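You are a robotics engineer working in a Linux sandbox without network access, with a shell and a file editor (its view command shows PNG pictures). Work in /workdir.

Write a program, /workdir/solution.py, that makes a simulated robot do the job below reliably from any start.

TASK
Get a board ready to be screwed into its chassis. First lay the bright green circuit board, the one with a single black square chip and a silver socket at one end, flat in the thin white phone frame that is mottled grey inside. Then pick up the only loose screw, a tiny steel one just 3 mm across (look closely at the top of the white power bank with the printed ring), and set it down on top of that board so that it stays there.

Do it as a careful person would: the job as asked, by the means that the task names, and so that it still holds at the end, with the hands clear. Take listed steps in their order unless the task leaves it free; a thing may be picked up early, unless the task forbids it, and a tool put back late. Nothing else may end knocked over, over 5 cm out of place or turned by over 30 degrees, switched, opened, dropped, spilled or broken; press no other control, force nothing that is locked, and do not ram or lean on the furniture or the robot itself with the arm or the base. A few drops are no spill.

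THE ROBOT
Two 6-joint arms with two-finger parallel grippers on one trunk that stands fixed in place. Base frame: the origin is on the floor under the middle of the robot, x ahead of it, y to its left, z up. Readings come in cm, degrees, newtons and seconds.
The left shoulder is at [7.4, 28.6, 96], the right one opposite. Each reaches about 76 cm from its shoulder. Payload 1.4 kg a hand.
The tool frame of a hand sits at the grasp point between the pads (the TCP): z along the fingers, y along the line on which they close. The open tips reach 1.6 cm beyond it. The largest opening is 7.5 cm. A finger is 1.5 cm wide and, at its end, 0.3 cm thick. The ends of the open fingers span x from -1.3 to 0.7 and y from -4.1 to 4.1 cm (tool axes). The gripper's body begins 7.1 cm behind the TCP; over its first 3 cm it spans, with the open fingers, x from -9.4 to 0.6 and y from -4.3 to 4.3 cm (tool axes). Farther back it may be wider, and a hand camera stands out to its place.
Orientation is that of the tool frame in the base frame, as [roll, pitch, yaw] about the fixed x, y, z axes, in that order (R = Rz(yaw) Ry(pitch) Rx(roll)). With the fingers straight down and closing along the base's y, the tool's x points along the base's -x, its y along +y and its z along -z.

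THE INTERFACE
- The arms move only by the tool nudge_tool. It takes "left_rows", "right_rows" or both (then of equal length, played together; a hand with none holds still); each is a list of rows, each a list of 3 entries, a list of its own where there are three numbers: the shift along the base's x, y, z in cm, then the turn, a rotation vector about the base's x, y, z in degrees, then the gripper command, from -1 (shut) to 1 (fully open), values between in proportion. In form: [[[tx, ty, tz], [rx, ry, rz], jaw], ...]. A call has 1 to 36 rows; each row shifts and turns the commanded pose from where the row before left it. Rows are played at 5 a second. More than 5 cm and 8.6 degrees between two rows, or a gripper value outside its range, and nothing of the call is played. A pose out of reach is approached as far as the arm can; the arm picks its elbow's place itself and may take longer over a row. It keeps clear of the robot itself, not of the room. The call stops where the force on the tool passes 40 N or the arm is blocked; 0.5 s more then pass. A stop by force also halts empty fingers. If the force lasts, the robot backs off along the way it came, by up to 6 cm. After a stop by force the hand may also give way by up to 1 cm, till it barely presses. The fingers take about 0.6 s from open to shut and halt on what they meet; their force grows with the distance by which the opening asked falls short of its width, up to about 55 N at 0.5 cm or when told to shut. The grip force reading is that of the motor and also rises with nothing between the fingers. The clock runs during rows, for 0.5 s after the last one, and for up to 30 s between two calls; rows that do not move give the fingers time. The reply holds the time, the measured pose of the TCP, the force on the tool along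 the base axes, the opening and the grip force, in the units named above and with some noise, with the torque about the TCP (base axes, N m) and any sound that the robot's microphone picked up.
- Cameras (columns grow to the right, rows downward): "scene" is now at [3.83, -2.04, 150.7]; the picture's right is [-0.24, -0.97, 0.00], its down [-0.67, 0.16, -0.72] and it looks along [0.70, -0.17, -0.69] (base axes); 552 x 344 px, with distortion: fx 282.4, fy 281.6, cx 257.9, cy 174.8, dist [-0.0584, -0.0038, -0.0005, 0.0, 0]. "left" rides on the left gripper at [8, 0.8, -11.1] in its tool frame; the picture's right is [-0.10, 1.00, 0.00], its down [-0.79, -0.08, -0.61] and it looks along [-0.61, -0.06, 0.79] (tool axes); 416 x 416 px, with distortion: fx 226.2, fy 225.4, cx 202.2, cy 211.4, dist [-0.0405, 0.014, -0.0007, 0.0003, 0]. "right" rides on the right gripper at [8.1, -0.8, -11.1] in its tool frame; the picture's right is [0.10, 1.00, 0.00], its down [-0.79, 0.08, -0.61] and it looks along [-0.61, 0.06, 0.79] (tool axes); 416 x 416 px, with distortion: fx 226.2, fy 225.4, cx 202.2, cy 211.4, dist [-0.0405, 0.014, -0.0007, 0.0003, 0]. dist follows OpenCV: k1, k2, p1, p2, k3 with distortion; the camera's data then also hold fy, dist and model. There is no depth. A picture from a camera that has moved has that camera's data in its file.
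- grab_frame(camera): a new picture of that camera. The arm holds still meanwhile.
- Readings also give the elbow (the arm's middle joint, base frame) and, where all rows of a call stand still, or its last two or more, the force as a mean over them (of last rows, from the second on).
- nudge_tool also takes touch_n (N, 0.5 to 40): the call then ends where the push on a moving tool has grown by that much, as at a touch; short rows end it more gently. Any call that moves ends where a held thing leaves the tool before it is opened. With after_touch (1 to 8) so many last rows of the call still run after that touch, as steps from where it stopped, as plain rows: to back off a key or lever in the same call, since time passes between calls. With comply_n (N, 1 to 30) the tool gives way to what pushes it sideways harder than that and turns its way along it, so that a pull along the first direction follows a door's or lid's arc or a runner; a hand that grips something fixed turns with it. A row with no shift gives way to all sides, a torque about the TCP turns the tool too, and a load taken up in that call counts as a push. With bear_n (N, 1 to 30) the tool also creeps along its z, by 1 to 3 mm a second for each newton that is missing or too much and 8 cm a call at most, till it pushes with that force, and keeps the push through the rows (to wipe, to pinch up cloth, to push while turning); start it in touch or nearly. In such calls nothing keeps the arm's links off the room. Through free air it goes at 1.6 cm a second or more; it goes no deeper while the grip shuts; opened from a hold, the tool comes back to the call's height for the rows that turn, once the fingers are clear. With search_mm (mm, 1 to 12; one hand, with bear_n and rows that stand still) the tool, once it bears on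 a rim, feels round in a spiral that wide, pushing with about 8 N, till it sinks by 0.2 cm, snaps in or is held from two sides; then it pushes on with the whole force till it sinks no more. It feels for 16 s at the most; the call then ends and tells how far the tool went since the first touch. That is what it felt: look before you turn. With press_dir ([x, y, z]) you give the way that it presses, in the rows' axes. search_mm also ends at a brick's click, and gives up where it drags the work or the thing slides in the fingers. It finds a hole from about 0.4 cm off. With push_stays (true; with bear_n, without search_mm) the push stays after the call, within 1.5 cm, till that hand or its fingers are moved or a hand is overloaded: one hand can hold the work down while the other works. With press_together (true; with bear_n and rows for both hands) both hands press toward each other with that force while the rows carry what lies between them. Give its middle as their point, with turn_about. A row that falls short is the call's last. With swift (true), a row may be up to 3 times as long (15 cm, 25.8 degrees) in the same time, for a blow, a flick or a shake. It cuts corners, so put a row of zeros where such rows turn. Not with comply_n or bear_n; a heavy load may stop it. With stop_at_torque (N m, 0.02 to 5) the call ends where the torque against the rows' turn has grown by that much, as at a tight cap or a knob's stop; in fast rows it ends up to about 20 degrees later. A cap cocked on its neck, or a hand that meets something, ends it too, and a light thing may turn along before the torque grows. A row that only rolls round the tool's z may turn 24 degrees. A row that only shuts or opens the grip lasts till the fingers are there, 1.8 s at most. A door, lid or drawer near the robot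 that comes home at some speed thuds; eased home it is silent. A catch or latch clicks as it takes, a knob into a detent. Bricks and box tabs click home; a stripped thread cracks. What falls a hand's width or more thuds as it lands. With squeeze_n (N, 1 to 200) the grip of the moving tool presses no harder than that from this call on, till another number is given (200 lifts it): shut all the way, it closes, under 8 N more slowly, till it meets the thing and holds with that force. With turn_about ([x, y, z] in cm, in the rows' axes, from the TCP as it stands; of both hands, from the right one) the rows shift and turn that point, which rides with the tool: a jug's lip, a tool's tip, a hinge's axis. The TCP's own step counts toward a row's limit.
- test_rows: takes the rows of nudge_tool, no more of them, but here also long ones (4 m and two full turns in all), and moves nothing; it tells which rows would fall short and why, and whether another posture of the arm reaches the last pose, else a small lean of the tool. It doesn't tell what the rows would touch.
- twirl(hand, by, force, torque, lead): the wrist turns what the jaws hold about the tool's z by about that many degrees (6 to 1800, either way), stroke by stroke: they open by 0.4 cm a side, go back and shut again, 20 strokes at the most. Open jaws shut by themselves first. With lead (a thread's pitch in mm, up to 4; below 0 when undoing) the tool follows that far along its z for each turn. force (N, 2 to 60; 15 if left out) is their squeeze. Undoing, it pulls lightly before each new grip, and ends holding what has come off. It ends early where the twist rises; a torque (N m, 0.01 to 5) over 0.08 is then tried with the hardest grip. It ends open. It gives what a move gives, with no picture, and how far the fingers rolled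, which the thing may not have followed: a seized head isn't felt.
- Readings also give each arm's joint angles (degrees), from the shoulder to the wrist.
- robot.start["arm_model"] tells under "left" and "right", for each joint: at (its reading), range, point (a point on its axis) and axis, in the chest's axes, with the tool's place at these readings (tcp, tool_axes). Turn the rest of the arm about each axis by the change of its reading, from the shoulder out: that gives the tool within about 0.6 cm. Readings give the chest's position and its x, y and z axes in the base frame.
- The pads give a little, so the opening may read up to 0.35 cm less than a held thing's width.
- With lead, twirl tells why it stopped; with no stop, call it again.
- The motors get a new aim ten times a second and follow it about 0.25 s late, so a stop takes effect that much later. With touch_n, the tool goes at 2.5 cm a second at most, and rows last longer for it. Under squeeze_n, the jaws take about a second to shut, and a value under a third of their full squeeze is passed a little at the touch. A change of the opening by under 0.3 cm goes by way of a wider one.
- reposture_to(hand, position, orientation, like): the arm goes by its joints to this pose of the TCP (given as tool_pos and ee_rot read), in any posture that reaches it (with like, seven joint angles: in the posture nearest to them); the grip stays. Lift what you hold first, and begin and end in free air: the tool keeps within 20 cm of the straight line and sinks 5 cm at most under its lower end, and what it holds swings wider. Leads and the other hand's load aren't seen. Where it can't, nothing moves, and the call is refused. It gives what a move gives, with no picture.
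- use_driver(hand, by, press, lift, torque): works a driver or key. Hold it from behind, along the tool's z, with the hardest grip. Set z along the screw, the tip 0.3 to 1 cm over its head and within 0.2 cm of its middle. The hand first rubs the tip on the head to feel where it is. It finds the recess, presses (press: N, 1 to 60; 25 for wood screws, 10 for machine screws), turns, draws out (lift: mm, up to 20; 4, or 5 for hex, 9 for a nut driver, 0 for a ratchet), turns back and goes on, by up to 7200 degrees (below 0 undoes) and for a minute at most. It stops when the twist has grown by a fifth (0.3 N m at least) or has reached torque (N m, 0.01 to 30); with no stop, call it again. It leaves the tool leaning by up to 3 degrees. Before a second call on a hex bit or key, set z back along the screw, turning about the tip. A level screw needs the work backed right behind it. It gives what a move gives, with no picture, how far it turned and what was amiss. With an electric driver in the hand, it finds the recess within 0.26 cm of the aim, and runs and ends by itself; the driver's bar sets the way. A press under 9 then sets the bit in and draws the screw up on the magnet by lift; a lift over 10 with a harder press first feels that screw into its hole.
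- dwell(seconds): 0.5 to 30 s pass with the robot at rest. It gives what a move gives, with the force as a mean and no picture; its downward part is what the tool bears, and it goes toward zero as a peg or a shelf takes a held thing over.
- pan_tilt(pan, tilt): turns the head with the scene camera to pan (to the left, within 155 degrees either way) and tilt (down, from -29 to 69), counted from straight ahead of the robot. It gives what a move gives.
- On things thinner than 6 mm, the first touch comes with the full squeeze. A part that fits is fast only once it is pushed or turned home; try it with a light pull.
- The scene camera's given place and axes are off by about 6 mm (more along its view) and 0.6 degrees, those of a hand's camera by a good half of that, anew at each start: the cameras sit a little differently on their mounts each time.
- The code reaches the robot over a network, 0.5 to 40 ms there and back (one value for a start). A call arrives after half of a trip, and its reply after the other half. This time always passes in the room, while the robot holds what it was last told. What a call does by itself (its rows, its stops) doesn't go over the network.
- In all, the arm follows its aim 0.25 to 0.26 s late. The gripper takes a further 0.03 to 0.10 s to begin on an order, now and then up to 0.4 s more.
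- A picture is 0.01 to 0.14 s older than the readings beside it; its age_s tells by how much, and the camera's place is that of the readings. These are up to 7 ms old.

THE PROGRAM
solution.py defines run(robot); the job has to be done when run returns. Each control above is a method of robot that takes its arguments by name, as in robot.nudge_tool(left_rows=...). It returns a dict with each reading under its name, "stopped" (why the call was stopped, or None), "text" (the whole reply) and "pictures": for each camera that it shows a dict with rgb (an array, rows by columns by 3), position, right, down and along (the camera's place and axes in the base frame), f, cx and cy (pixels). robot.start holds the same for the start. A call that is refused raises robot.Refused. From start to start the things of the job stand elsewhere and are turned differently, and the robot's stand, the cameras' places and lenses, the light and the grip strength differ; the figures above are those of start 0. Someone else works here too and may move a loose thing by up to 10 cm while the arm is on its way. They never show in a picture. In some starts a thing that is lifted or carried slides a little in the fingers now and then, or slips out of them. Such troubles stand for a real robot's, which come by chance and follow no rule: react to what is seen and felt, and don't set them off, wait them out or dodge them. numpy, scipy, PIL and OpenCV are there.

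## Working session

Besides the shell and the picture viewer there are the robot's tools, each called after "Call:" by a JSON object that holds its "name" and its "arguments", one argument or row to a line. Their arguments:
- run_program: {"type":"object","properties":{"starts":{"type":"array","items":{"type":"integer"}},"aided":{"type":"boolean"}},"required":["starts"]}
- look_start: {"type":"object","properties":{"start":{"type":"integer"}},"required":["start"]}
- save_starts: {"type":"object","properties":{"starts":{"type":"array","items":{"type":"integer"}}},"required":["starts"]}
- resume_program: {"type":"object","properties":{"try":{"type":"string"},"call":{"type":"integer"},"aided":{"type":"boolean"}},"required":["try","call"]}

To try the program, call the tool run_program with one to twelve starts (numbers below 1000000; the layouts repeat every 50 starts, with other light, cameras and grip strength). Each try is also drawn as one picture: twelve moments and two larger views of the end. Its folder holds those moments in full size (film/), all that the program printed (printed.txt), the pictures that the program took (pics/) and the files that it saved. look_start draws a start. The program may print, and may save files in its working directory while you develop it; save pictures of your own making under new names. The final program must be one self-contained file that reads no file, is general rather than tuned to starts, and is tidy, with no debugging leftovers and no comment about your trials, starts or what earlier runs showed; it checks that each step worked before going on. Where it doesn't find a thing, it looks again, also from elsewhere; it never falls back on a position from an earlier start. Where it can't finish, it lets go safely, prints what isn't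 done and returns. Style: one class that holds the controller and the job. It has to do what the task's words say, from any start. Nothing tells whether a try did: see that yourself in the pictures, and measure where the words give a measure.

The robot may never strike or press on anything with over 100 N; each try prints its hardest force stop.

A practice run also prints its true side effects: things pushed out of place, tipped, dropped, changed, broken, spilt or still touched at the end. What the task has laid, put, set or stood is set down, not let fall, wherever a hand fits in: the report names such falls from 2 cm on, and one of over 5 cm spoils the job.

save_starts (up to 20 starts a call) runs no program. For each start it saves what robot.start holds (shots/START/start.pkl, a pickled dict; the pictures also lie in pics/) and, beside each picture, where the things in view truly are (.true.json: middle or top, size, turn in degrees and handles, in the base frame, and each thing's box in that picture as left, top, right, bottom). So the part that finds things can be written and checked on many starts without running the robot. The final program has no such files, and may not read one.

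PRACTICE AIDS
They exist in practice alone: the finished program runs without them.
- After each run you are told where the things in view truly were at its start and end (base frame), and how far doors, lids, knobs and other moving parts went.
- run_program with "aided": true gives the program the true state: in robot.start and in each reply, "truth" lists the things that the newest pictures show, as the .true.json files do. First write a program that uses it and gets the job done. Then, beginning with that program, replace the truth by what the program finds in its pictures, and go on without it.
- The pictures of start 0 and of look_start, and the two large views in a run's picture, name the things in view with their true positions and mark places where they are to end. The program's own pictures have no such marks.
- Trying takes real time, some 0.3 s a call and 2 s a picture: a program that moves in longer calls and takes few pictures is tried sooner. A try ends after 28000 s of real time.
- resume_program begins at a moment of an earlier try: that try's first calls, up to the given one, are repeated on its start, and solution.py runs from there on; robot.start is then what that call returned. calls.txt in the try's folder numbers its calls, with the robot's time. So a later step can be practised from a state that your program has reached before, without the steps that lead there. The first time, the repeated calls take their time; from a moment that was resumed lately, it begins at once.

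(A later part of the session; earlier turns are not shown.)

View /workdir/view/a.png

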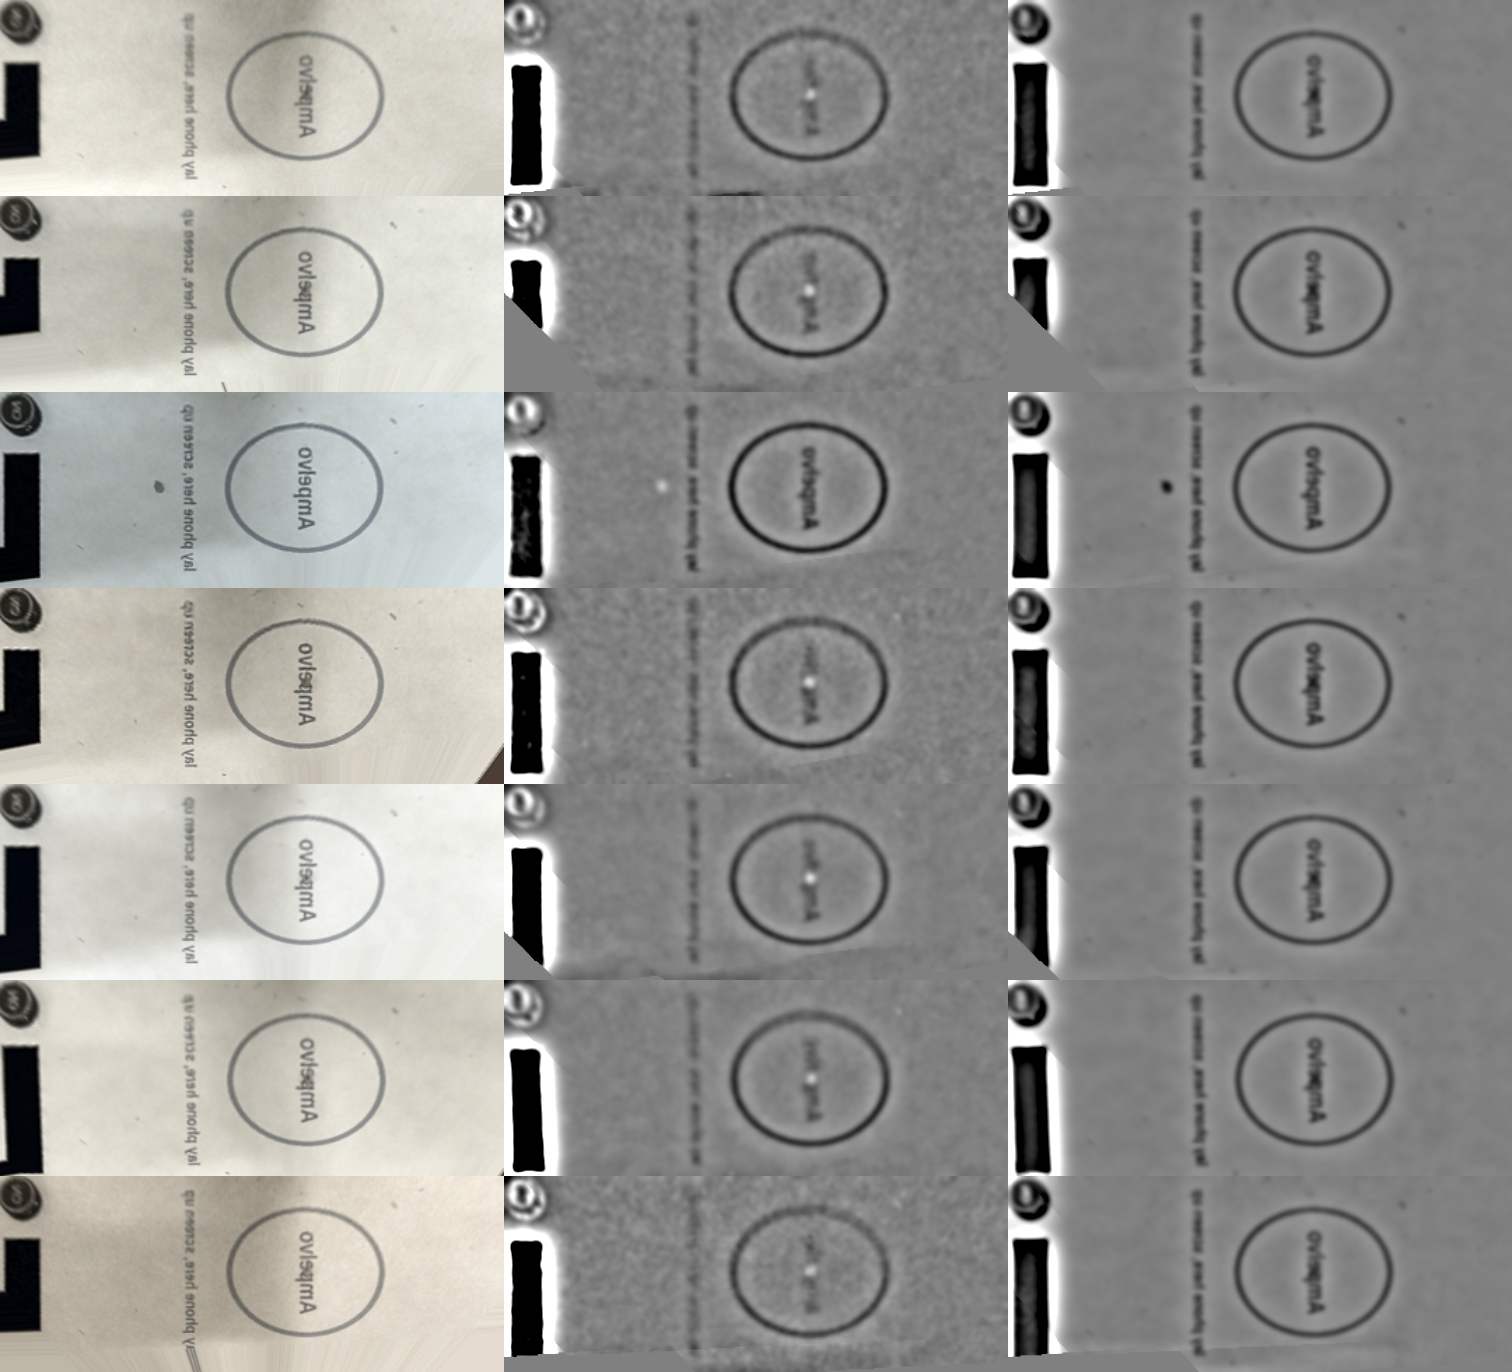

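```bash
cd /workdir; ls; cat build.sh; wc -l src/*; cat src/a_head.py src/b_kin.py
```

```text
__pycache__
build.sh
pics
runs
shots
solution.py
src
src_old1
start0
tools
view
#!/bin/bash
cd /workdir; cat src/[a-g]_*.py "$@" > solution.py; python3 -m py_compile solution.py
  114 src/a_head.py
  235 src/b_kin.py
  193 src/c_vis.py
   87 src/d_find.py
   60 src/dev.py
  138 src/e_board.py
   37 src/g_job.py
  864 total
"""Lay the green board in the phone frame, then set the loose screw down on the board.

Lengths are in cm and angles in degrees. A pose is a 4 x 4 matrix in the base frame, and the
pose of a hand is taken midway between the ends of its fingers. The arms' readings are off by
some degrees, so every close look at a thing that lies flat also tells how the hand truly stands.
"""
import itertools
from contextlib import suppress
from types import SimpleNamespace

import cv2
import numpy as np
from scipy.ndimage import map_coordinates
from scipy.optimize import least_squares
from scipy.spatial.transform import Rotation

HANDS = ("left", "right")
JOINTS = [0, 1, 3, 4, 5, 6]
BENCH_HEIGHT = 76.0
TIP_BEYOND_TCP = 1.6
WIDEST_OPENING = 7.5
TIP_CORNERS = np.array([[0.6, 0, 0], [-0.46, 0, 0]])
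POISE_HEIGHT = 1.2
STEEPEST_LEAN = 47
CELL = 0.05

BOARD = SimpleNamespace(name="board", length=9.0, width=6.0, height=0.16, corner=0.4)
SOCKET = SimpleNamespace(foot=(3.8, 0, 0.16), length=1.35, width=1.0)
CHIP = (-2.6, 0, 0.25)
FRAME = SimpleNamespace(name="frame", length=14.9, width=7.3, height=0.6, corner=1.4)
BANK = SimpleNamespace(name="power bank", length=19.0, width=8.0, height=1.8, corner=1.4)
SCREW = SimpleNamespace(name="screw", width=0.3, height=0.3, squeeze=8)

# Outline of a finger as its own hand's camera sees it; y counts from the finger's pad.
FINGER = np.array([
    [-3.41, 0.0, -4.19], [-2.24, 0.0, -2.30], [-1.13, 0.0, -0.80], [-0.46, 0.0, -0.15],
    [0.64, 0.0, -0.16], [0.5, 0.35, 0.0], [0.5, 0.53, -1.02], [0.5, 0.82, -2.64],
    [0.5, 1.64, -4.62], [0.5, 2.36, -6.35]])


def pose(position=(0, 0, 0), turn=(0, 0, 0)):
    """The pose with this position and rotation vector."""
    matrix = np.eye(4)
    matrix[:3, :3] = cv2.Rodrigues(np.radians(np.asarray(turn, float)))[0]
    matrix[:3, 3] = position
    return matrix


def turn_of(matrix):
    return Rotation.from_matrix(matrix[:3, :3]).as_rotvec(degrees=True)


def yaw_of(matrix):
    return np.degrees(np.arctan2(matrix[1, 0], matrix[0, 0]))


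def wrap(angle, period=360):
    return (angle + period / 2) % period - period / 2


def inverse(matrix):
    return np.linalg.inv(matrix)


def apply(matrix, points):
    return np.asarray(points, float) @ matrix[:3, :3].T + matrix[:3, 3]


def about(point, turn):
    """The motion that turns everything about this point."""
    return pose(point, turn) @ pose(-np.asarray(point, float))


def raised(matrix, height):
    return pose((0, 0, height)) @ matrix


def hand_pose(point, yaw=0.0, lean=0.0):
    """Fingers down on the point with the camera facing along yaw; lean swings the wrist back."""
    return pose(point, (0, 0, yaw)) @ pose(turn=(0, 180 - lean, 0))


def resting_pose(point, yaw, lean):
    """Like hand_pose, but resting at the point's height, with the part of the pads that comes lowest around it."""
    hand = hand_pose(point, yaw, lean) @ pose((-min(0.15 + lean / 75, 0.55), 0, 0))
    return raised(hand, point[2] - apply(hand, TIP_CORNERS)[:, 2].min())


def distance_outside(thing, place, points):
    """How far points lie outside a thing's outline, seen from above; negative inside it."""
    local = np.abs(apply(inverse(place), points)[..., :2])
    return (local - [thing.length / 2, thing.width / 2]).max(-1)


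def blur(image, sigma):
    return cv2.GaussianBlur(image.astype(np.float32), (0, 0), sigma / CELL)


def other_hand(hand):
    return HANDS[1 - HANDS.index(hand)]


def require(condition, trouble):
    if not condition:
        raise RuntimeError(trouble)


class Job:
    def __init__(self, robot):
        self.robot = robot
        self.state = robot.start
        self.arms = {hand: self.describe_arm(hand) for hand in HANDS}
        self.places = {}

    # ------------------------------------------------------------------ kinematics

    def describe_arm(self, hand):
        start = self.robot.start
        model = start["arm_model"][hand]
        chest = np.array(start["chest position"])
        axes = np.array(model["axis"])[JOINTS]
        tool = pose(chest + model["tcp"], turn_of(np.array(model["tool_axes"]).T))
        return SimpleNamespace(
            at=np.array(model["at"])[JOINTS], range=np.array(model["range"])[JOINTS],
            points=np.array(model["point"])[JOINTS] + chest,
            axes=axes / np.linalg.norm(axes, axis=1, keepdims=True),
            tip=tool @ pose((0, 0, TIP_BEYOND_TCP)), aim=self.reading(hand), jaw=1.0,
            mount=inverse(self.reading(hand)) @ self.camera_pose(start["pictures"][hand]),
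            mount_shift=np.zeros(3), errors=[], load=None, taken_at=None, shut_reading=0.0)

    def reading(self, hand):
        turn = Rotation.from_euler("xyz", self.state[hand + "_ee_rot"], degrees=True)
        tool = pose(self.state[hand + "_tool_pos"], turn.as_rotvec(degrees=True))
        return tool @ pose((0, 0, TIP_BEYOND_TCP))

    def error_near(self, hand, point):
        """The tilt and the height that the hand's readings lack there, going by the looks taken nearest."""
        samples = [(1e-9, np.zeros(4))] + [(1 / (np.linalg.norm(place - point) ** 4 + 50), error)
                                           for place, error in self.arms[hand].errors]
        return sum(weight * error for weight, error in samples) / sum(weight for weight, _ in samples)

    def as_true(self, hand, read):
        error = self.error_near(hand, read[:3, 3])
        return raised(about(read[:3, 3], error[:3]) @ read, error[3])

    def as_read(self, hand, true):
        error = self.error_near(hand, true[:3, 3])
        return raised(about(true[:3, 3], -error[:3]) @ true, -error[3])

    def where(self, hand):
        return self.as_true(hand, self.reading(hand))

    def forward(self, hand, angles):
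        """The hand's pose at these joint angles, and its Jacobian."""
        arm = self.arms[hand]
        chain, axes, points = np.eye(4), [], []
        for axis, point, change in zip(arm.axes, arm.points, angles - arm.at):
            axes.append(chain[:3, :3] @ axis)
            points.append(apply(chain, point))
            chain = chain @ about(point, axis * change)
        tip = chain @ arm.tip
        return tip, np.vstack([np.cross(axes, tip[:3, 3] - np.array(points)).T, np.array(axes).T])

    def solve(self, hand, target, margin=1.0):
        """Joint angles for a pose that keep a margin from the stops and from a straight elbow."""
        arm = self.arms[hand]
        low, high = arm.range[:, 0] + margin, arm.range[:, 1] - margin
        low[2] = 18 + 3 * margin
        offset = target[:2, 3] - arm.points[0, :2]
        bearing = np.degrees(np.arctan2(offset[1], offset[0]))
        roll = wrap(np.degrees(np.arctan2(-target[0, 1], target[1, 1])) - bearing)
        angles = np.array([bearing * arm.axes[0, 2], 45, 75, 50, 90, -roll * arm.axes[0, 2]])
        weight = np.array([1, 1, 1, 20, 20, 20.0])
        previous = np.inf
        for step in range(40):
            angles = np.clip(angles, low, high)
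            tip, jacobian = self.forward(hand, angles)
            error = weight * np.r_[target[:3, 3] - tip[:3, 3], np.radians(turn_of(target @ inverse(tip)))]
            size = np.linalg.norm(error)
            if size < 0.01:
                return angles
            if step > 5 and size > 0.95 * previous:
                break
            previous, jacobian = size, jacobian * weight[:, None]
            change = np.degrees(np.linalg.solve(jacobian.T @ jacobian + 0.3 * np.eye(6), jacobian.T @ error))
            angles = angles + change * min(1, 30 / np.abs(change).max())
        return None

    def reaches(self, hand, target, margin=4.0):
        return self.solve(hand, self.as_read(hand, target), margin) is not None

    def bearing(self, hand, point):
        offset = point - self.arms[hand].points[0]
        return np.degrees(np.arctan2(offset[1], offset[0]))

    def nearer_hand(self, point):
        return min(HANDS, key=lambda hand: np.linalg.norm(point - self.arms[hand].points[0]))

    def swung(self, hand, start, height):
        """The pose after a turn of the shoulder alone that lifts the hand by this height."""
        angles = self.solve(hand, start, 0)
        twist = self.forward(hand, self.joint_angles(hand) if angles is None else angles)[1][:, 1]
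        twist = twist * height / twist[2]
        return pose(twist[:3]) @ about(start[:3, 3], np.degrees(twist[3:])) @ start

    def above(self, hand, target, height):
        """A pose this far over the target; close to it, one that keeps the elbow as it will be down there."""
        if height > 3 and self.reaches(hand, raised(target, height)):
            return raised(target, height)
        return self.as_true(hand, self.swung(hand, self.as_read(hand, target), height))

    # ------------------------------------------------------------------ motion

    def play(self, hand, path, speed=15.0, rest=1, **options):
        """Lead the hand's aim through these poses (as read), at most at this speed in cm/s."""
        arm = self.arms[hand]
        rows = []
        for target in path:
            shift = (target - arm.aim) @ [0, 0, -TIP_BEYOND_TCP, 1]
            turn = turn_of(target @ inverse(arm.aim))
            count = int(np.ceil(max(5 * np.linalg.norm(shift) / speed, np.linalg.norm(turn) / 8, 1e-6)))
            rows += [[(shift[:3] / count).tolist(), (turn / count).tolist(), arm.jaw]] * count
            arm.aim = target
        rows += [[[0, 0, 0], [0, 0, 0], arm.jaw]] * rest
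        for first in range(0, len(rows), 36):
            self.state = self.robot.nudge_tool(**{hand + "_rows": rows[first:first + 36]}, **options)
            if self.state["stopped"]:
                break
        if self.state["stopped"] or "now the measured" in self.state["text"]:
            arm.aim = self.reading(hand)
        require(not self.state["stopped"], f"the {hand} hand stopped: {self.state['stopped']}")

    def set_jaw(self, hand, opening, **options):
        self.arms[hand].jaw = 2 * opening / WIDEST_OPENING - 1
        self.play(hand, [], rest=3, **options)

    def joint_angles(self, hand):
        return np.array(self.state[hand + "_joint angles"])[JOINTS]

    def travel(self, hand, target):
        """Go to a pose in free air by way of the joints, never sinking below the straight line."""
        arm = self.arms[hand]
        goal = self.as_read(hand, target)
        end = self.solve(hand, goal)
        require(end is not None, f"the {hand} hand can't reach its goal")
        begin, height = self.joint_angles(hand), arm.aim[2, 3]
        count = int(np.abs(end - begin).max() / 5) + 1
        path = []
        for share in np.arange(1, count) / count:
            waypoint = self.forward(hand, begin + share * (end - begin))[0]
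            path.append(raised(waypoint, max(0, height + share * (goal[2, 3] - height) - waypoint[2, 3])))
        self.play(hand, path + [goal], speed=9 if arm.load else 18)
        require(np.linalg.norm((goal - self.reading(hand))[:3, 3]) < 3.5, f"the {hand} hand fell short of its goal")

    def approach(self, hand, target, heights, sight):
        """Come down over a target by stages; at each, sight() tells anew where it is, till it stays put."""
        heights = list(heights)
        for _ in range(len(heights) + 5):
            expected = self.as_read(hand, target)
            self.travel(hand, self.above(hand, target, heights[0]))
            target = sight()
            if np.linalg.norm((self.as_read(hand, target) - expected)[:3, 3]) < 0.3 * heights[0]:
                heights.pop(0)
            if not heights:
                return target
        require(False, f"the {hand} hand's target doesn't stay put")

    def land(self, hand, target, tolerance, depth, sight=None):
        """Bring the hand down on a surface, again till it rests within tolerance along and across its fingers."""
        drift = np.zeros(3)
        for _ in range(5):
            aim = pose(-drift) @ self.as_read(hand, target)
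            self.poise(hand, aim, min(tolerance) / 2)
            self.touch_down(hand, aim[2, 3] - depth)
            drift += 0.7 * ((self.reading(hand) - aim)[:3, 3] * [1, 1, 0] - drift)
            target = sight() if sight else target
            miss = (self.where(hand) - target)[:2, 3]
            across = target[:2, 1] / np.linalg.norm(target[:2, 1])
            if abs(miss @ [across[1], -across[0]]) < tolerance[0] and abs(miss @ across) < tolerance[1]:
                return
            self.lift(hand, POISE_HEIGHT)
        require(False, f"the {hand} hand doesn't come down where it should")

    def poise(self, hand, goal, tolerance):
        """Settle a shoulder's turn above the goal; a fading wiggle frees the joints from their friction."""
        aim = self.swung(hand, goal, POISE_HEIGHT)
        for _ in range(4):
            angles = self.solve(hand, aim, 0)
            require(angles is not None, f"the {hand} hand can't reach down there")
            wiggle = [angles + np.array([0.5, 0, -1.1, 0.7, 0.6, 0.7]) * (-1) ** k * (1 - k / 8) for k in range(8)]
            self.play(hand, [aim] * 3 + [self.forward(hand, each)[0] for each in wiggle] + [aim], speed=6)
            here = self.reading(hand)
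            landing = self.swung(hand, here, goal[2, 3] - here[2, 3])
            shift, turn = (goal - landing)[:3, 3], turn_of(goal @ inverse(landing))
            if np.linalg.norm(shift) < tolerance and np.linalg.norm(turn) < 5 * tolerance:
                return
            aim = pose(0.7 * shift) @ about(aim[:3, 3], 0.7 * turn) @ aim

    def touch_down(self, hand, floor):
        """Lower the hand by the shoulder till it reads this height or trails its aim more than friction explains."""
        arm = self.arms[hand]
        step = POISE_HEIGHT
        for _ in range(20):
            self.play(hand, [self.swung(hand, arm.aim, -step)], speed=2.5)
            here = self.reading(hand)
            lever = np.linalg.norm(here[:2, 3] - arm.points[0, :2])
            if here[2, 3] < floor:
                return
            if here[2, 3] - arm.aim[2, 3] > lever * np.radians(1.5):
                self.play(hand, [self.swung(hand, here, -lever * np.radians(0.6))])
                return
            step = np.clip(here[2, 3] - floor, 0.2, 0.35)
        require(False, f"the {hand} hand found no surface under it")

    def lift(self, hand, height):
        self.play(hand, [self.swung(hand, self.reading(hand), height + 0.7)], speed=4)

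    def grasp(self, hand, thing):
        """Shut the fingers on the thing between them and lift it."""
        arm = self.arms[hand]
        self.set_jaw(hand, 0, squeeze_n=thing.squeeze)
        arm.load, arm.taken_at = thing, self.where(hand)
        if not self.holds(hand):
            self.release(hand)
            require(False, f"the fingers missed the {thing.name}")
        self.lift(hand, 3)

    def holds(self, hand):
        arm = self.arms[hand]
        opening = self.state[hand + "_opening"] - arm.shut_reading
        return arm.load is not None and 0.9 * arm.load.width - 0.2 < opening < arm.load.width + 0.4

    def release(self, hand):
        arm = self.arms[hand]
        self.set_jaw(hand, min(arm.load.width + 1.4, WIDEST_OPENING))
        arm.load = None
        self.lift(hand, 3)

    def park(self, hand):
        require(not self.holds(hand), f"the {hand} hand still holds something")
        target = hand_pose((27, 40 if hand == "left" else -42, 93))
        here = self.where(hand)
        if np.linalg.norm((target - here)[:3, 3]) > 4:
            if here[2, 3] < BENCH_HEIGHT + 6:
                self.lift(hand, BENCH_HEIGHT + 7 - here[2, 3])
            self.travel(hand, target)
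        if self.arms[hand].jaw < 1:
            self.set_jaw(hand, WIDEST_OPENING)
```

```bash
cd /workdir; cat src/c_vis.py src/d_find.py
```

```text
    # ------------------------------------------------------------------ pictures

    @staticmethod
    def camera_pose(picture):
        axes = np.array([picture["right"], picture["down"], picture["along"]]).T
        return pose(picture["position"], turn_of(axes))

    @staticmethod
    def project(view, points):
        local = apply(inverse(view.camera), points)
        x, y = (local[..., i] / np.maximum(local[..., 2], 1e-3) for i in (0, 1))
        x, y = np.clip(x, -1.6, 1.6), np.clip(y, -1.6, 1.6)
        lens, r2 = view.lens, x * x + y * y
        k1, k2, p1, p2, k3 = lens["dist"]
        radial = 1 + r2 * (k1 + r2 * (k2 + r2 * k3))
        return np.stack([lens["cx"] + lens["f"] * (x * radial + 2 * p1 * x * y + p2 * (r2 + 2 * x * x)),
                         lens["cy"] + lens["fy"] * (y * radial + p1 * (r2 + 2 * y * y) + 2 * p2 * x * y)], -1)

    @staticmethod
    def sample(image, pixels, mode="constant"):
        return map_coordinates(image, [pixels[..., 1], pixels[..., 0]], order=1, mode=mode)

    def view_of(self, camera, picture):
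        """A picture with its camera's true pose and the pixels that the hand itself leaves free."""
        rgb = picture["rgb"].astype(np.float32)
        view = SimpleNamespace(name=camera, lens=picture, rgb=rgb, camera=self.camera_pose(picture),
                               free=np.ones(rgb.shape[:2], np.float32))
        view.pivot = view.camera[:3, 3]
        smooth = cv2.GaussianBlur(rgb, (0, 0), 0.8)
        view.green = np.clip((smooth[..., 1] - smooth[..., ::2].max(-1)) / (0.12 * smooth[..., 1] + 3), 0, 1)
        view.brown = cv2.dilate((smooth[..., 0] - smooth[..., 2]) / (smooth[..., 0] + 15), np.ones((3, 3)))
        if camera in HANDS:
            arm = self.arms[camera]
            view.hand = self.as_true(camera, view.camera @ inverse(arm.mount))
            view.camera = view.hand @ pose(arm.mount_shift) @ arm.mount
            view.pivot = view.hand[:3, 3]
            for finger in self.finger_outlines(camera):
                self.hide(view, apply(view.hand, finger), 2)
            rack = [[0.6, y, z] for z, ys in ((-6.3, (-7, 0, 7)), (-11, (7, 0, -7))) for y in ys]
            self.hide(view, apply(view.hand, rack), 2)
        return view

    def look(self, camera):
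        return self.view_of(camera, self.robot.grab_frame(camera=camera)["pictures"][camera])

    def hide(self, view, polygon, margin):
        pixels = [np.round(self.project(view, polygon)).astype(np.int32)]
        cv2.fillPoly(view.free, pixels, 0)
        cv2.polylines(view.free, pixels, True, 0, 2 * margin + 1)

    def finger_outlines(self, hand):
        finger = FINGER + [0, self.state[hand + "_opening"] / 2, 0]
        return finger, finger * [1, -1, 1]

    def find_edges(self, view, points, directions, strength, reach):
        """Across each point of an outline, the subpixel place where strength(profile) peaks."""
        pixels = self.project(view, points)
        along = self.project(view, points + 0.01 * directions) - pixels
        normals = along[:, ::-1] * [1, -1] / (np.linalg.norm(along, axis=1, keepdims=True) + 1e-12)
        steps = np.arange(-reach - 1, reach + 1.01, 0.25)
        lines = pixels[:, None] + normals[:, None] * steps[:, None]
        profile = np.stack([self.sample(view.rgb[..., i], lines) for i in range(3)], -1)
        jump = strength(profile[:, :-8], profile[:, 8:], np.stack([lines[:, :-8], lines[:, 8:]]))
        steps = steps[4:-4]
        peak = jump.max(1)
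        weight = np.clip(jump - peak[:, None] / 2, 0, None) * (np.abs(steps - steps[jump.argmax(1), None]) < 2.5)
        offsets = (weight * steps).sum(1) / (weight.sum(1) + 1e-9)
        return pixels + normals * offsets[:, None], normals, peak

    def calibrate_mount(self, hand, picture):
        """Find how the camera sits on the hand from where it sees the open fingers."""
        arm = self.arms[hand]
        points, directions = [], []
        for finger in self.finger_outlines(hand):
            for a, b in zip(finger[:-1], finger[1:]):
                for share in np.arange(0.1, 1, 0.2):
                    points.append(a + share * (b - a))
                    directions.append(b - a)
        points, directions = np.array(points), np.array(directions)
        view = SimpleNamespace(lens=picture, rgb=cv2.GaussianBlur(picture["rgb"].astype(np.float32), (0, 0), 0.7))

        def contrast(inner, outer, _):
            change = inner - outer
            return np.hypot(change.mean(-1), 2.5 * (change[..., 0] - change[..., 2]))

        def misses(shift):
            view.camera = pose(shift) @ arm.mount
            return ((self.project(view, points) - edges) * normals).sum(1)[peak > 14]

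        best = np.inf
        for across in ((0, 0, 0), (0.4, 0, 0.3), (-0.4, 0, -0.3), (0, 0.4, 0), (0, -0.4, 0)):
            shift = np.array(across, float)
            for reach in (8, 5, 3, 3):
                view.camera = pose(shift) @ arm.mount
                edges, normals, peak = self.find_edges(view, points, directions, contrast, reach)
                shift = least_squares(lambda s: np.r_[misses(s), s], shift, loss="cauchy", f_scale=0.5).x
            cost = -np.exp(-misses(shift) ** 2).sum()
            if cost < best:
                best, arm.mount_shift = cost, shift

    @staticmethod
    def rim_of(thing, height=0.0):
        corners = np.array([[1, 1], [-1, 1], [-1, -1], [1, -1]]) * [thing.length / 2, thing.width / 2]
        return np.c_[corners, np.full(4, height)]

    def fit_outline(self, view, thing, guess, slack=(2.0, 0.5), reaches=(8, 4, 2, 2)):
        """Fit a thing's pose to its outline; slack is how far its tilt and height may differ from the guess."""
        corners = self.rim_of(thing)
        points, directions = [], []
        for a, b in zip(corners, np.roll(corners, -1, 0)):
            length = np.linalg.norm(b - a)
            for distance in np.linspace(thing.corner, length - thing.corner, 24):
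                points.append(a + (b - a) * distance / length)
                directions.append((b - a) / length)
        points, directions = np.array(points), np.array(directions)
        inside = self.project(view, apply(guess, 0.6 * points + [0, 0, thing.height]))
        green = np.median(self.sample(view.rgb[..., 1], inside, "nearest"))
        tint = np.percentile(self.sample(view.brown, inside, "nearest"), 35)

        def step_out(outer, inner, lines):
            if thing is BOARD:
                jump = (inner - outer) @ [-1, 1, 0] / (0.07 * green + 3)
            else:
                jump = (inner - outer) @ [-0.6, 0, 1] / (0.1 * np.percentile(outer[..., 0], 20, axis=1, keepdims=True) + 2)
                jump = jump * (self.sample(view.brown, 1.5 * lines[0] - 0.5 * lines[1]) > tint + 0.09)
                white = inner.min(-1)
                rim = (white - outer.min(-1)) / 10 * (white / white.max(1, keepdims=True).clip(1)) ** 5
                jump = np.where(faces_camera[:, None] & (reach < 9), rim, jump)
            return np.where((self.sample(view.free, lines) > 0.99).all(0), jump, 0)

        def moved(change):
            return pose(change[3:]) @ about(view.pivot, change[:3]) @ guess

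        def misses(change):
            return ((self.project(view, apply(moved(change), points)) - edges) * normals).sum(1)

        change = np.zeros(6)
        for reach in reaches:
            eye = apply(inverse(moved(change)), view.camera[:3, 3])
            faces_camera = np.cross(eye - points, directions)[:, 2] > 0
            points[:, 2] = np.where(faces_camera & (thing is BOARD), 0, thing.height)
            edges, normals, peak = self.find_edges(view, apply(moved(change), points),
                                                   directions @ moved(change)[:3, :3].T, step_out, reach)
            found = peak > 1
            if found.sum() < 12:
                return None
            prior = 0.8 / np.array([slack[0], slack[0], 60, 30, 30, slack[1]])
            fit = least_squares(lambda c: np.r_[misses(c)[found], c * prior], change,
                                loss="soft_l1" if reach > 2 else "cauchy", f_scale=0.5)
            change = fit.x
        pixels = self.project(view, apply(moved(change), points))
        visible = self.sample(cv2.erode(view.free, np.ones((5, 5))), pixels) > 0.99
        if thing is not BOARD:
            visible &= self.sample(view.green, pixels) < 0.9
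        good = found & visible & (np.abs(misses(change)) < 1.0)
        return SimpleNamespace(pose=moved(change), support=good.sum() / max(visible.sum(), 1), seen=good.mean(),
                               sides=good.reshape(4, -1).sum(1), edges=edges[good],
                               strain=np.abs(change[[0, 1, 5]] / [slack[0], slack[0], slack[1]]).max())

    def guess_places(self, view, thing, centre, radius, base, count=4):
        """The likeliest poses of a thing, from a picture redrawn as seen from straight above."""
        cell = 0.35
        steps = np.arange(-radius - thing.length / 2, radius + thing.length / 2, cell)
        x, y = np.meshgrid(centre[0] + steps, centre[1] + steps)
        pixels = self.project(view, np.stack([x, y, np.full_like(x, base + thing.height / 2)], -1))
        known = self.sample(view.free, pixels) > 0.99
        if known.sum() < 100:
            return []
        rgb = np.stack([self.sample(view.rgb[..., i], pixels) for i in range(3)], -1)
        alike = self.sample(view.green, pixels)
        if thing is not BOARD:
            wood = np.percentile(rgb[..., 2][known], 35)
            pale = np.clip((rgb.min(-1) / (wood + 1) - 1.25) / 0.6, 0, 1)
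            alike = np.maximum(pale, alike) if thing is FRAME else pale
        evidence = np.where(known, alike - 0.5, 0).astype(np.float32)
        span = np.arange(-int(thing.length * 0.6 / cell) - 3, int(thing.length * 0.6 / cell) + 4) * cell
        u, v = np.meshgrid(span, span)
        yaws, scores = np.arange(0, 180, 6), []
        for yaw in np.radians(yaws):
            outside = np.maximum(np.abs(u * np.cos(yaw) + v * np.sin(yaw)) - thing.length / 2,
                                 np.abs(v * np.cos(yaw) - u * np.sin(yaw)) - thing.width / 2)
            inner, ring = outside < -0.2, (outside > 0.3) & (outside < 1.5)
            kernel = (inner / inner.sum() - ring / ring.sum()).astype(np.float32)
            scores.append(cv2.filter2D(evidence, -1, kernel, borderType=cv2.BORDER_CONSTANT))
        score, yaw = np.max(scores, 0), yaws[np.argmax(scores, 0)]
        score[np.hypot(x - centre[0], y - centre[1]) > radius] = 0
        guesses = []
        while len(guesses) < count and score.max() > 0.3:
            best = np.unravel_index(score.argmax(), score.shape)
            guesses.append((score[best], pose((x[best], y[best], base), (0, 0, yaw[best]))))
            score[np.hypot(x - x[best], y - y[best]) < 4] = 0
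        return guesses

    # ------------------------------------------------------------------ finding things

    def survey(self):
        """With both hands out of the way, note where the head camera sees the three things."""
        for hand in HANDS:
            self.park(hand)
        self.places.pop(BOARD.name, None)
        for pan, tilt in ((-4, 54), (-25, 60), (18, 60), (-4, 42)):
            self.state = self.robot.pan_tilt(pan=pan, tilt=tilt)
            view = self.bench_view = self.look("scene")
            for thing in (BANK, FRAME, BOARD):
                ranked = []
                for score, guess in self.guess_places(view, thing, (52, -4), 42, BENCH_HEIGHT):
                    view.pivot = guess[:3, 3]
                    fit = self.fit_outline(view, thing, guess, (0.3, 0.3), (3, 2, 2))
                    if score > 0.6 and fit and fit.support > 0.78 and fit.strain < 15:
                        ranked.append((score + fit.support - fit.strain / 200, guess[:3, 3], yaw_of(fit.pose)))
                if ranked:
                    _, position, yaw = max(ranked, key=lambda entry: entry[0])
                    self.places[thing.name] = pose(position, (0, 0, yaw))
                    if thing is BOARD:
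                        self.places[BOARD.name] = self.socket_ahead(view, self.places[BOARD.name])
                    if thing is BANK:
                        self.hide(view, apply(self.places[BANK.name], self.rim_of(BANK, 1.0)), 0)
            missing = [thing.name for thing in (BANK, FRAME, BOARD) if thing.name not in self.places]
            if not missing:
                return
        require(False, "not found on the bench: " + ", ".join(missing))

    def best_fit(self, view, thing, guess, slack, radius=13.0):
        """The best fit of a thing's outline at or around a guess, or None."""
        others = self.guess_places(view, thing, guess[:2, 3], radius, guess[2, 3], 2) if radius else []
        guesses = [guess] + [other @ pose(turn=(0, 0, 180 * round((yaw_of(guess) - yaw_of(other)) / 180)))
                             for _, other in others]
        fits = [self.fit_outline(view, thing, each, slack, reaches)
                for each in guesses for reaches in ((5, 3, 2, 2), (24, 14, 8, 5, 3, 2))]

        def credible(fit):
            if np.linalg.norm((fit.pose - guess)[:3, 3]) < 0.7 and fit.strain < 1.5:
                return fit.support > 0.5 and fit.seen > 0.2
            return fit.support > 0.75 and fit.seen > 0.3 and fit.strain < 4 and (fit.sides > 4).sum() >= 3

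        fits = [fit for fit in fits if fit and credible(fit)]
        return max(fits, key=lambda fit: fit.seen + fit.support - 0.03 * fit.strain, default=None)

    def spot(self, view, thing, base=BENCH_HEIGHT):
        """Find a flat-lying thing in a hand's picture, and learn from it how the hand truly stands."""
        arm = self.arms[view.name]
        last = self.places[thing.name]
        known = any(np.linalg.norm(place - view.pivot) < 10 for place, _ in arm.errors)
        fit = self.best_fit(view, thing, raised(last, base - last[2, 3]), (1.5, 0.5) if known else (4.0, 1.2))
        require(fit, f"the {view.name} hand's camera doesn't find the {thing.name}")
        tilt = np.degrees(np.cross(fit.pose[:3, 2], [0, 0, 1]))
        levelling = about(view.pivot, tilt)
        sag = base - (levelling @ fit.pose)[2, 3]
        levelling = raised(levelling, sag)
        error = self.error_near(view.name, view.pivot) + np.r_[tilt, sag]
        view.camera, view.hand = levelling @ view.camera, levelling @ view.hand
        view.pivot = view.hand[:3, 3]
        arm.errors = [entry for entry in arm.errors if np.linalg.norm(entry[0] - view.pivot) > 9]
        arm.errors.append((view.pivot, error))
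        place = levelling @ fit.pose
        self.places[thing.name] = pose(place[:3, 3], (0, 0, yaw_of(place)))
        return self.places[thing.name]

    def viewpoint(self, hand, point, ahead, yaw=None, least_lean=10):
        """A pose within reach that has the point at this place in the hand's own axes."""
        bearing = self.bearing(hand, point)
        for facing in (bearing if yaw is None else yaw, bearing):
            for lean in range(least_lean, 52, 4):
                target = hand_pose(point, facing, lean) @ pose(-np.asarray(ahead, float))
                if self.reaches(hand, target, 7):
                    return target
        require(False, f"the {hand} hand can't get a view there")

    def inspect(self, hand, thing, base=BENCH_HEIGHT, ahead=(1.5, 0, 9), yaw=None, least_lean=10):
        """Take a good look at a thing from above, moving again if it isn't where it was thought to be."""
        self.park(other_hand(hand))
        for turn in (0, 0, 25, -25):
            point = np.r_[self.places[thing.name][:2, 3], base + thing.height]
            facing = (self.bearing(hand, point) if yaw is None else yaw) + turn
            self.travel(hand, self.viewpoint(hand, point, ahead, facing, least_lean))
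            view = self.look(hand)
            with suppress(RuntimeError):
                if np.linalg.norm(self.spot(view, thing, base)[:2, 3] - point[:2]) < 2.5:
                    return view
        require(False, f"the {hand} hand's camera doesn't find the {thing.name}")
```

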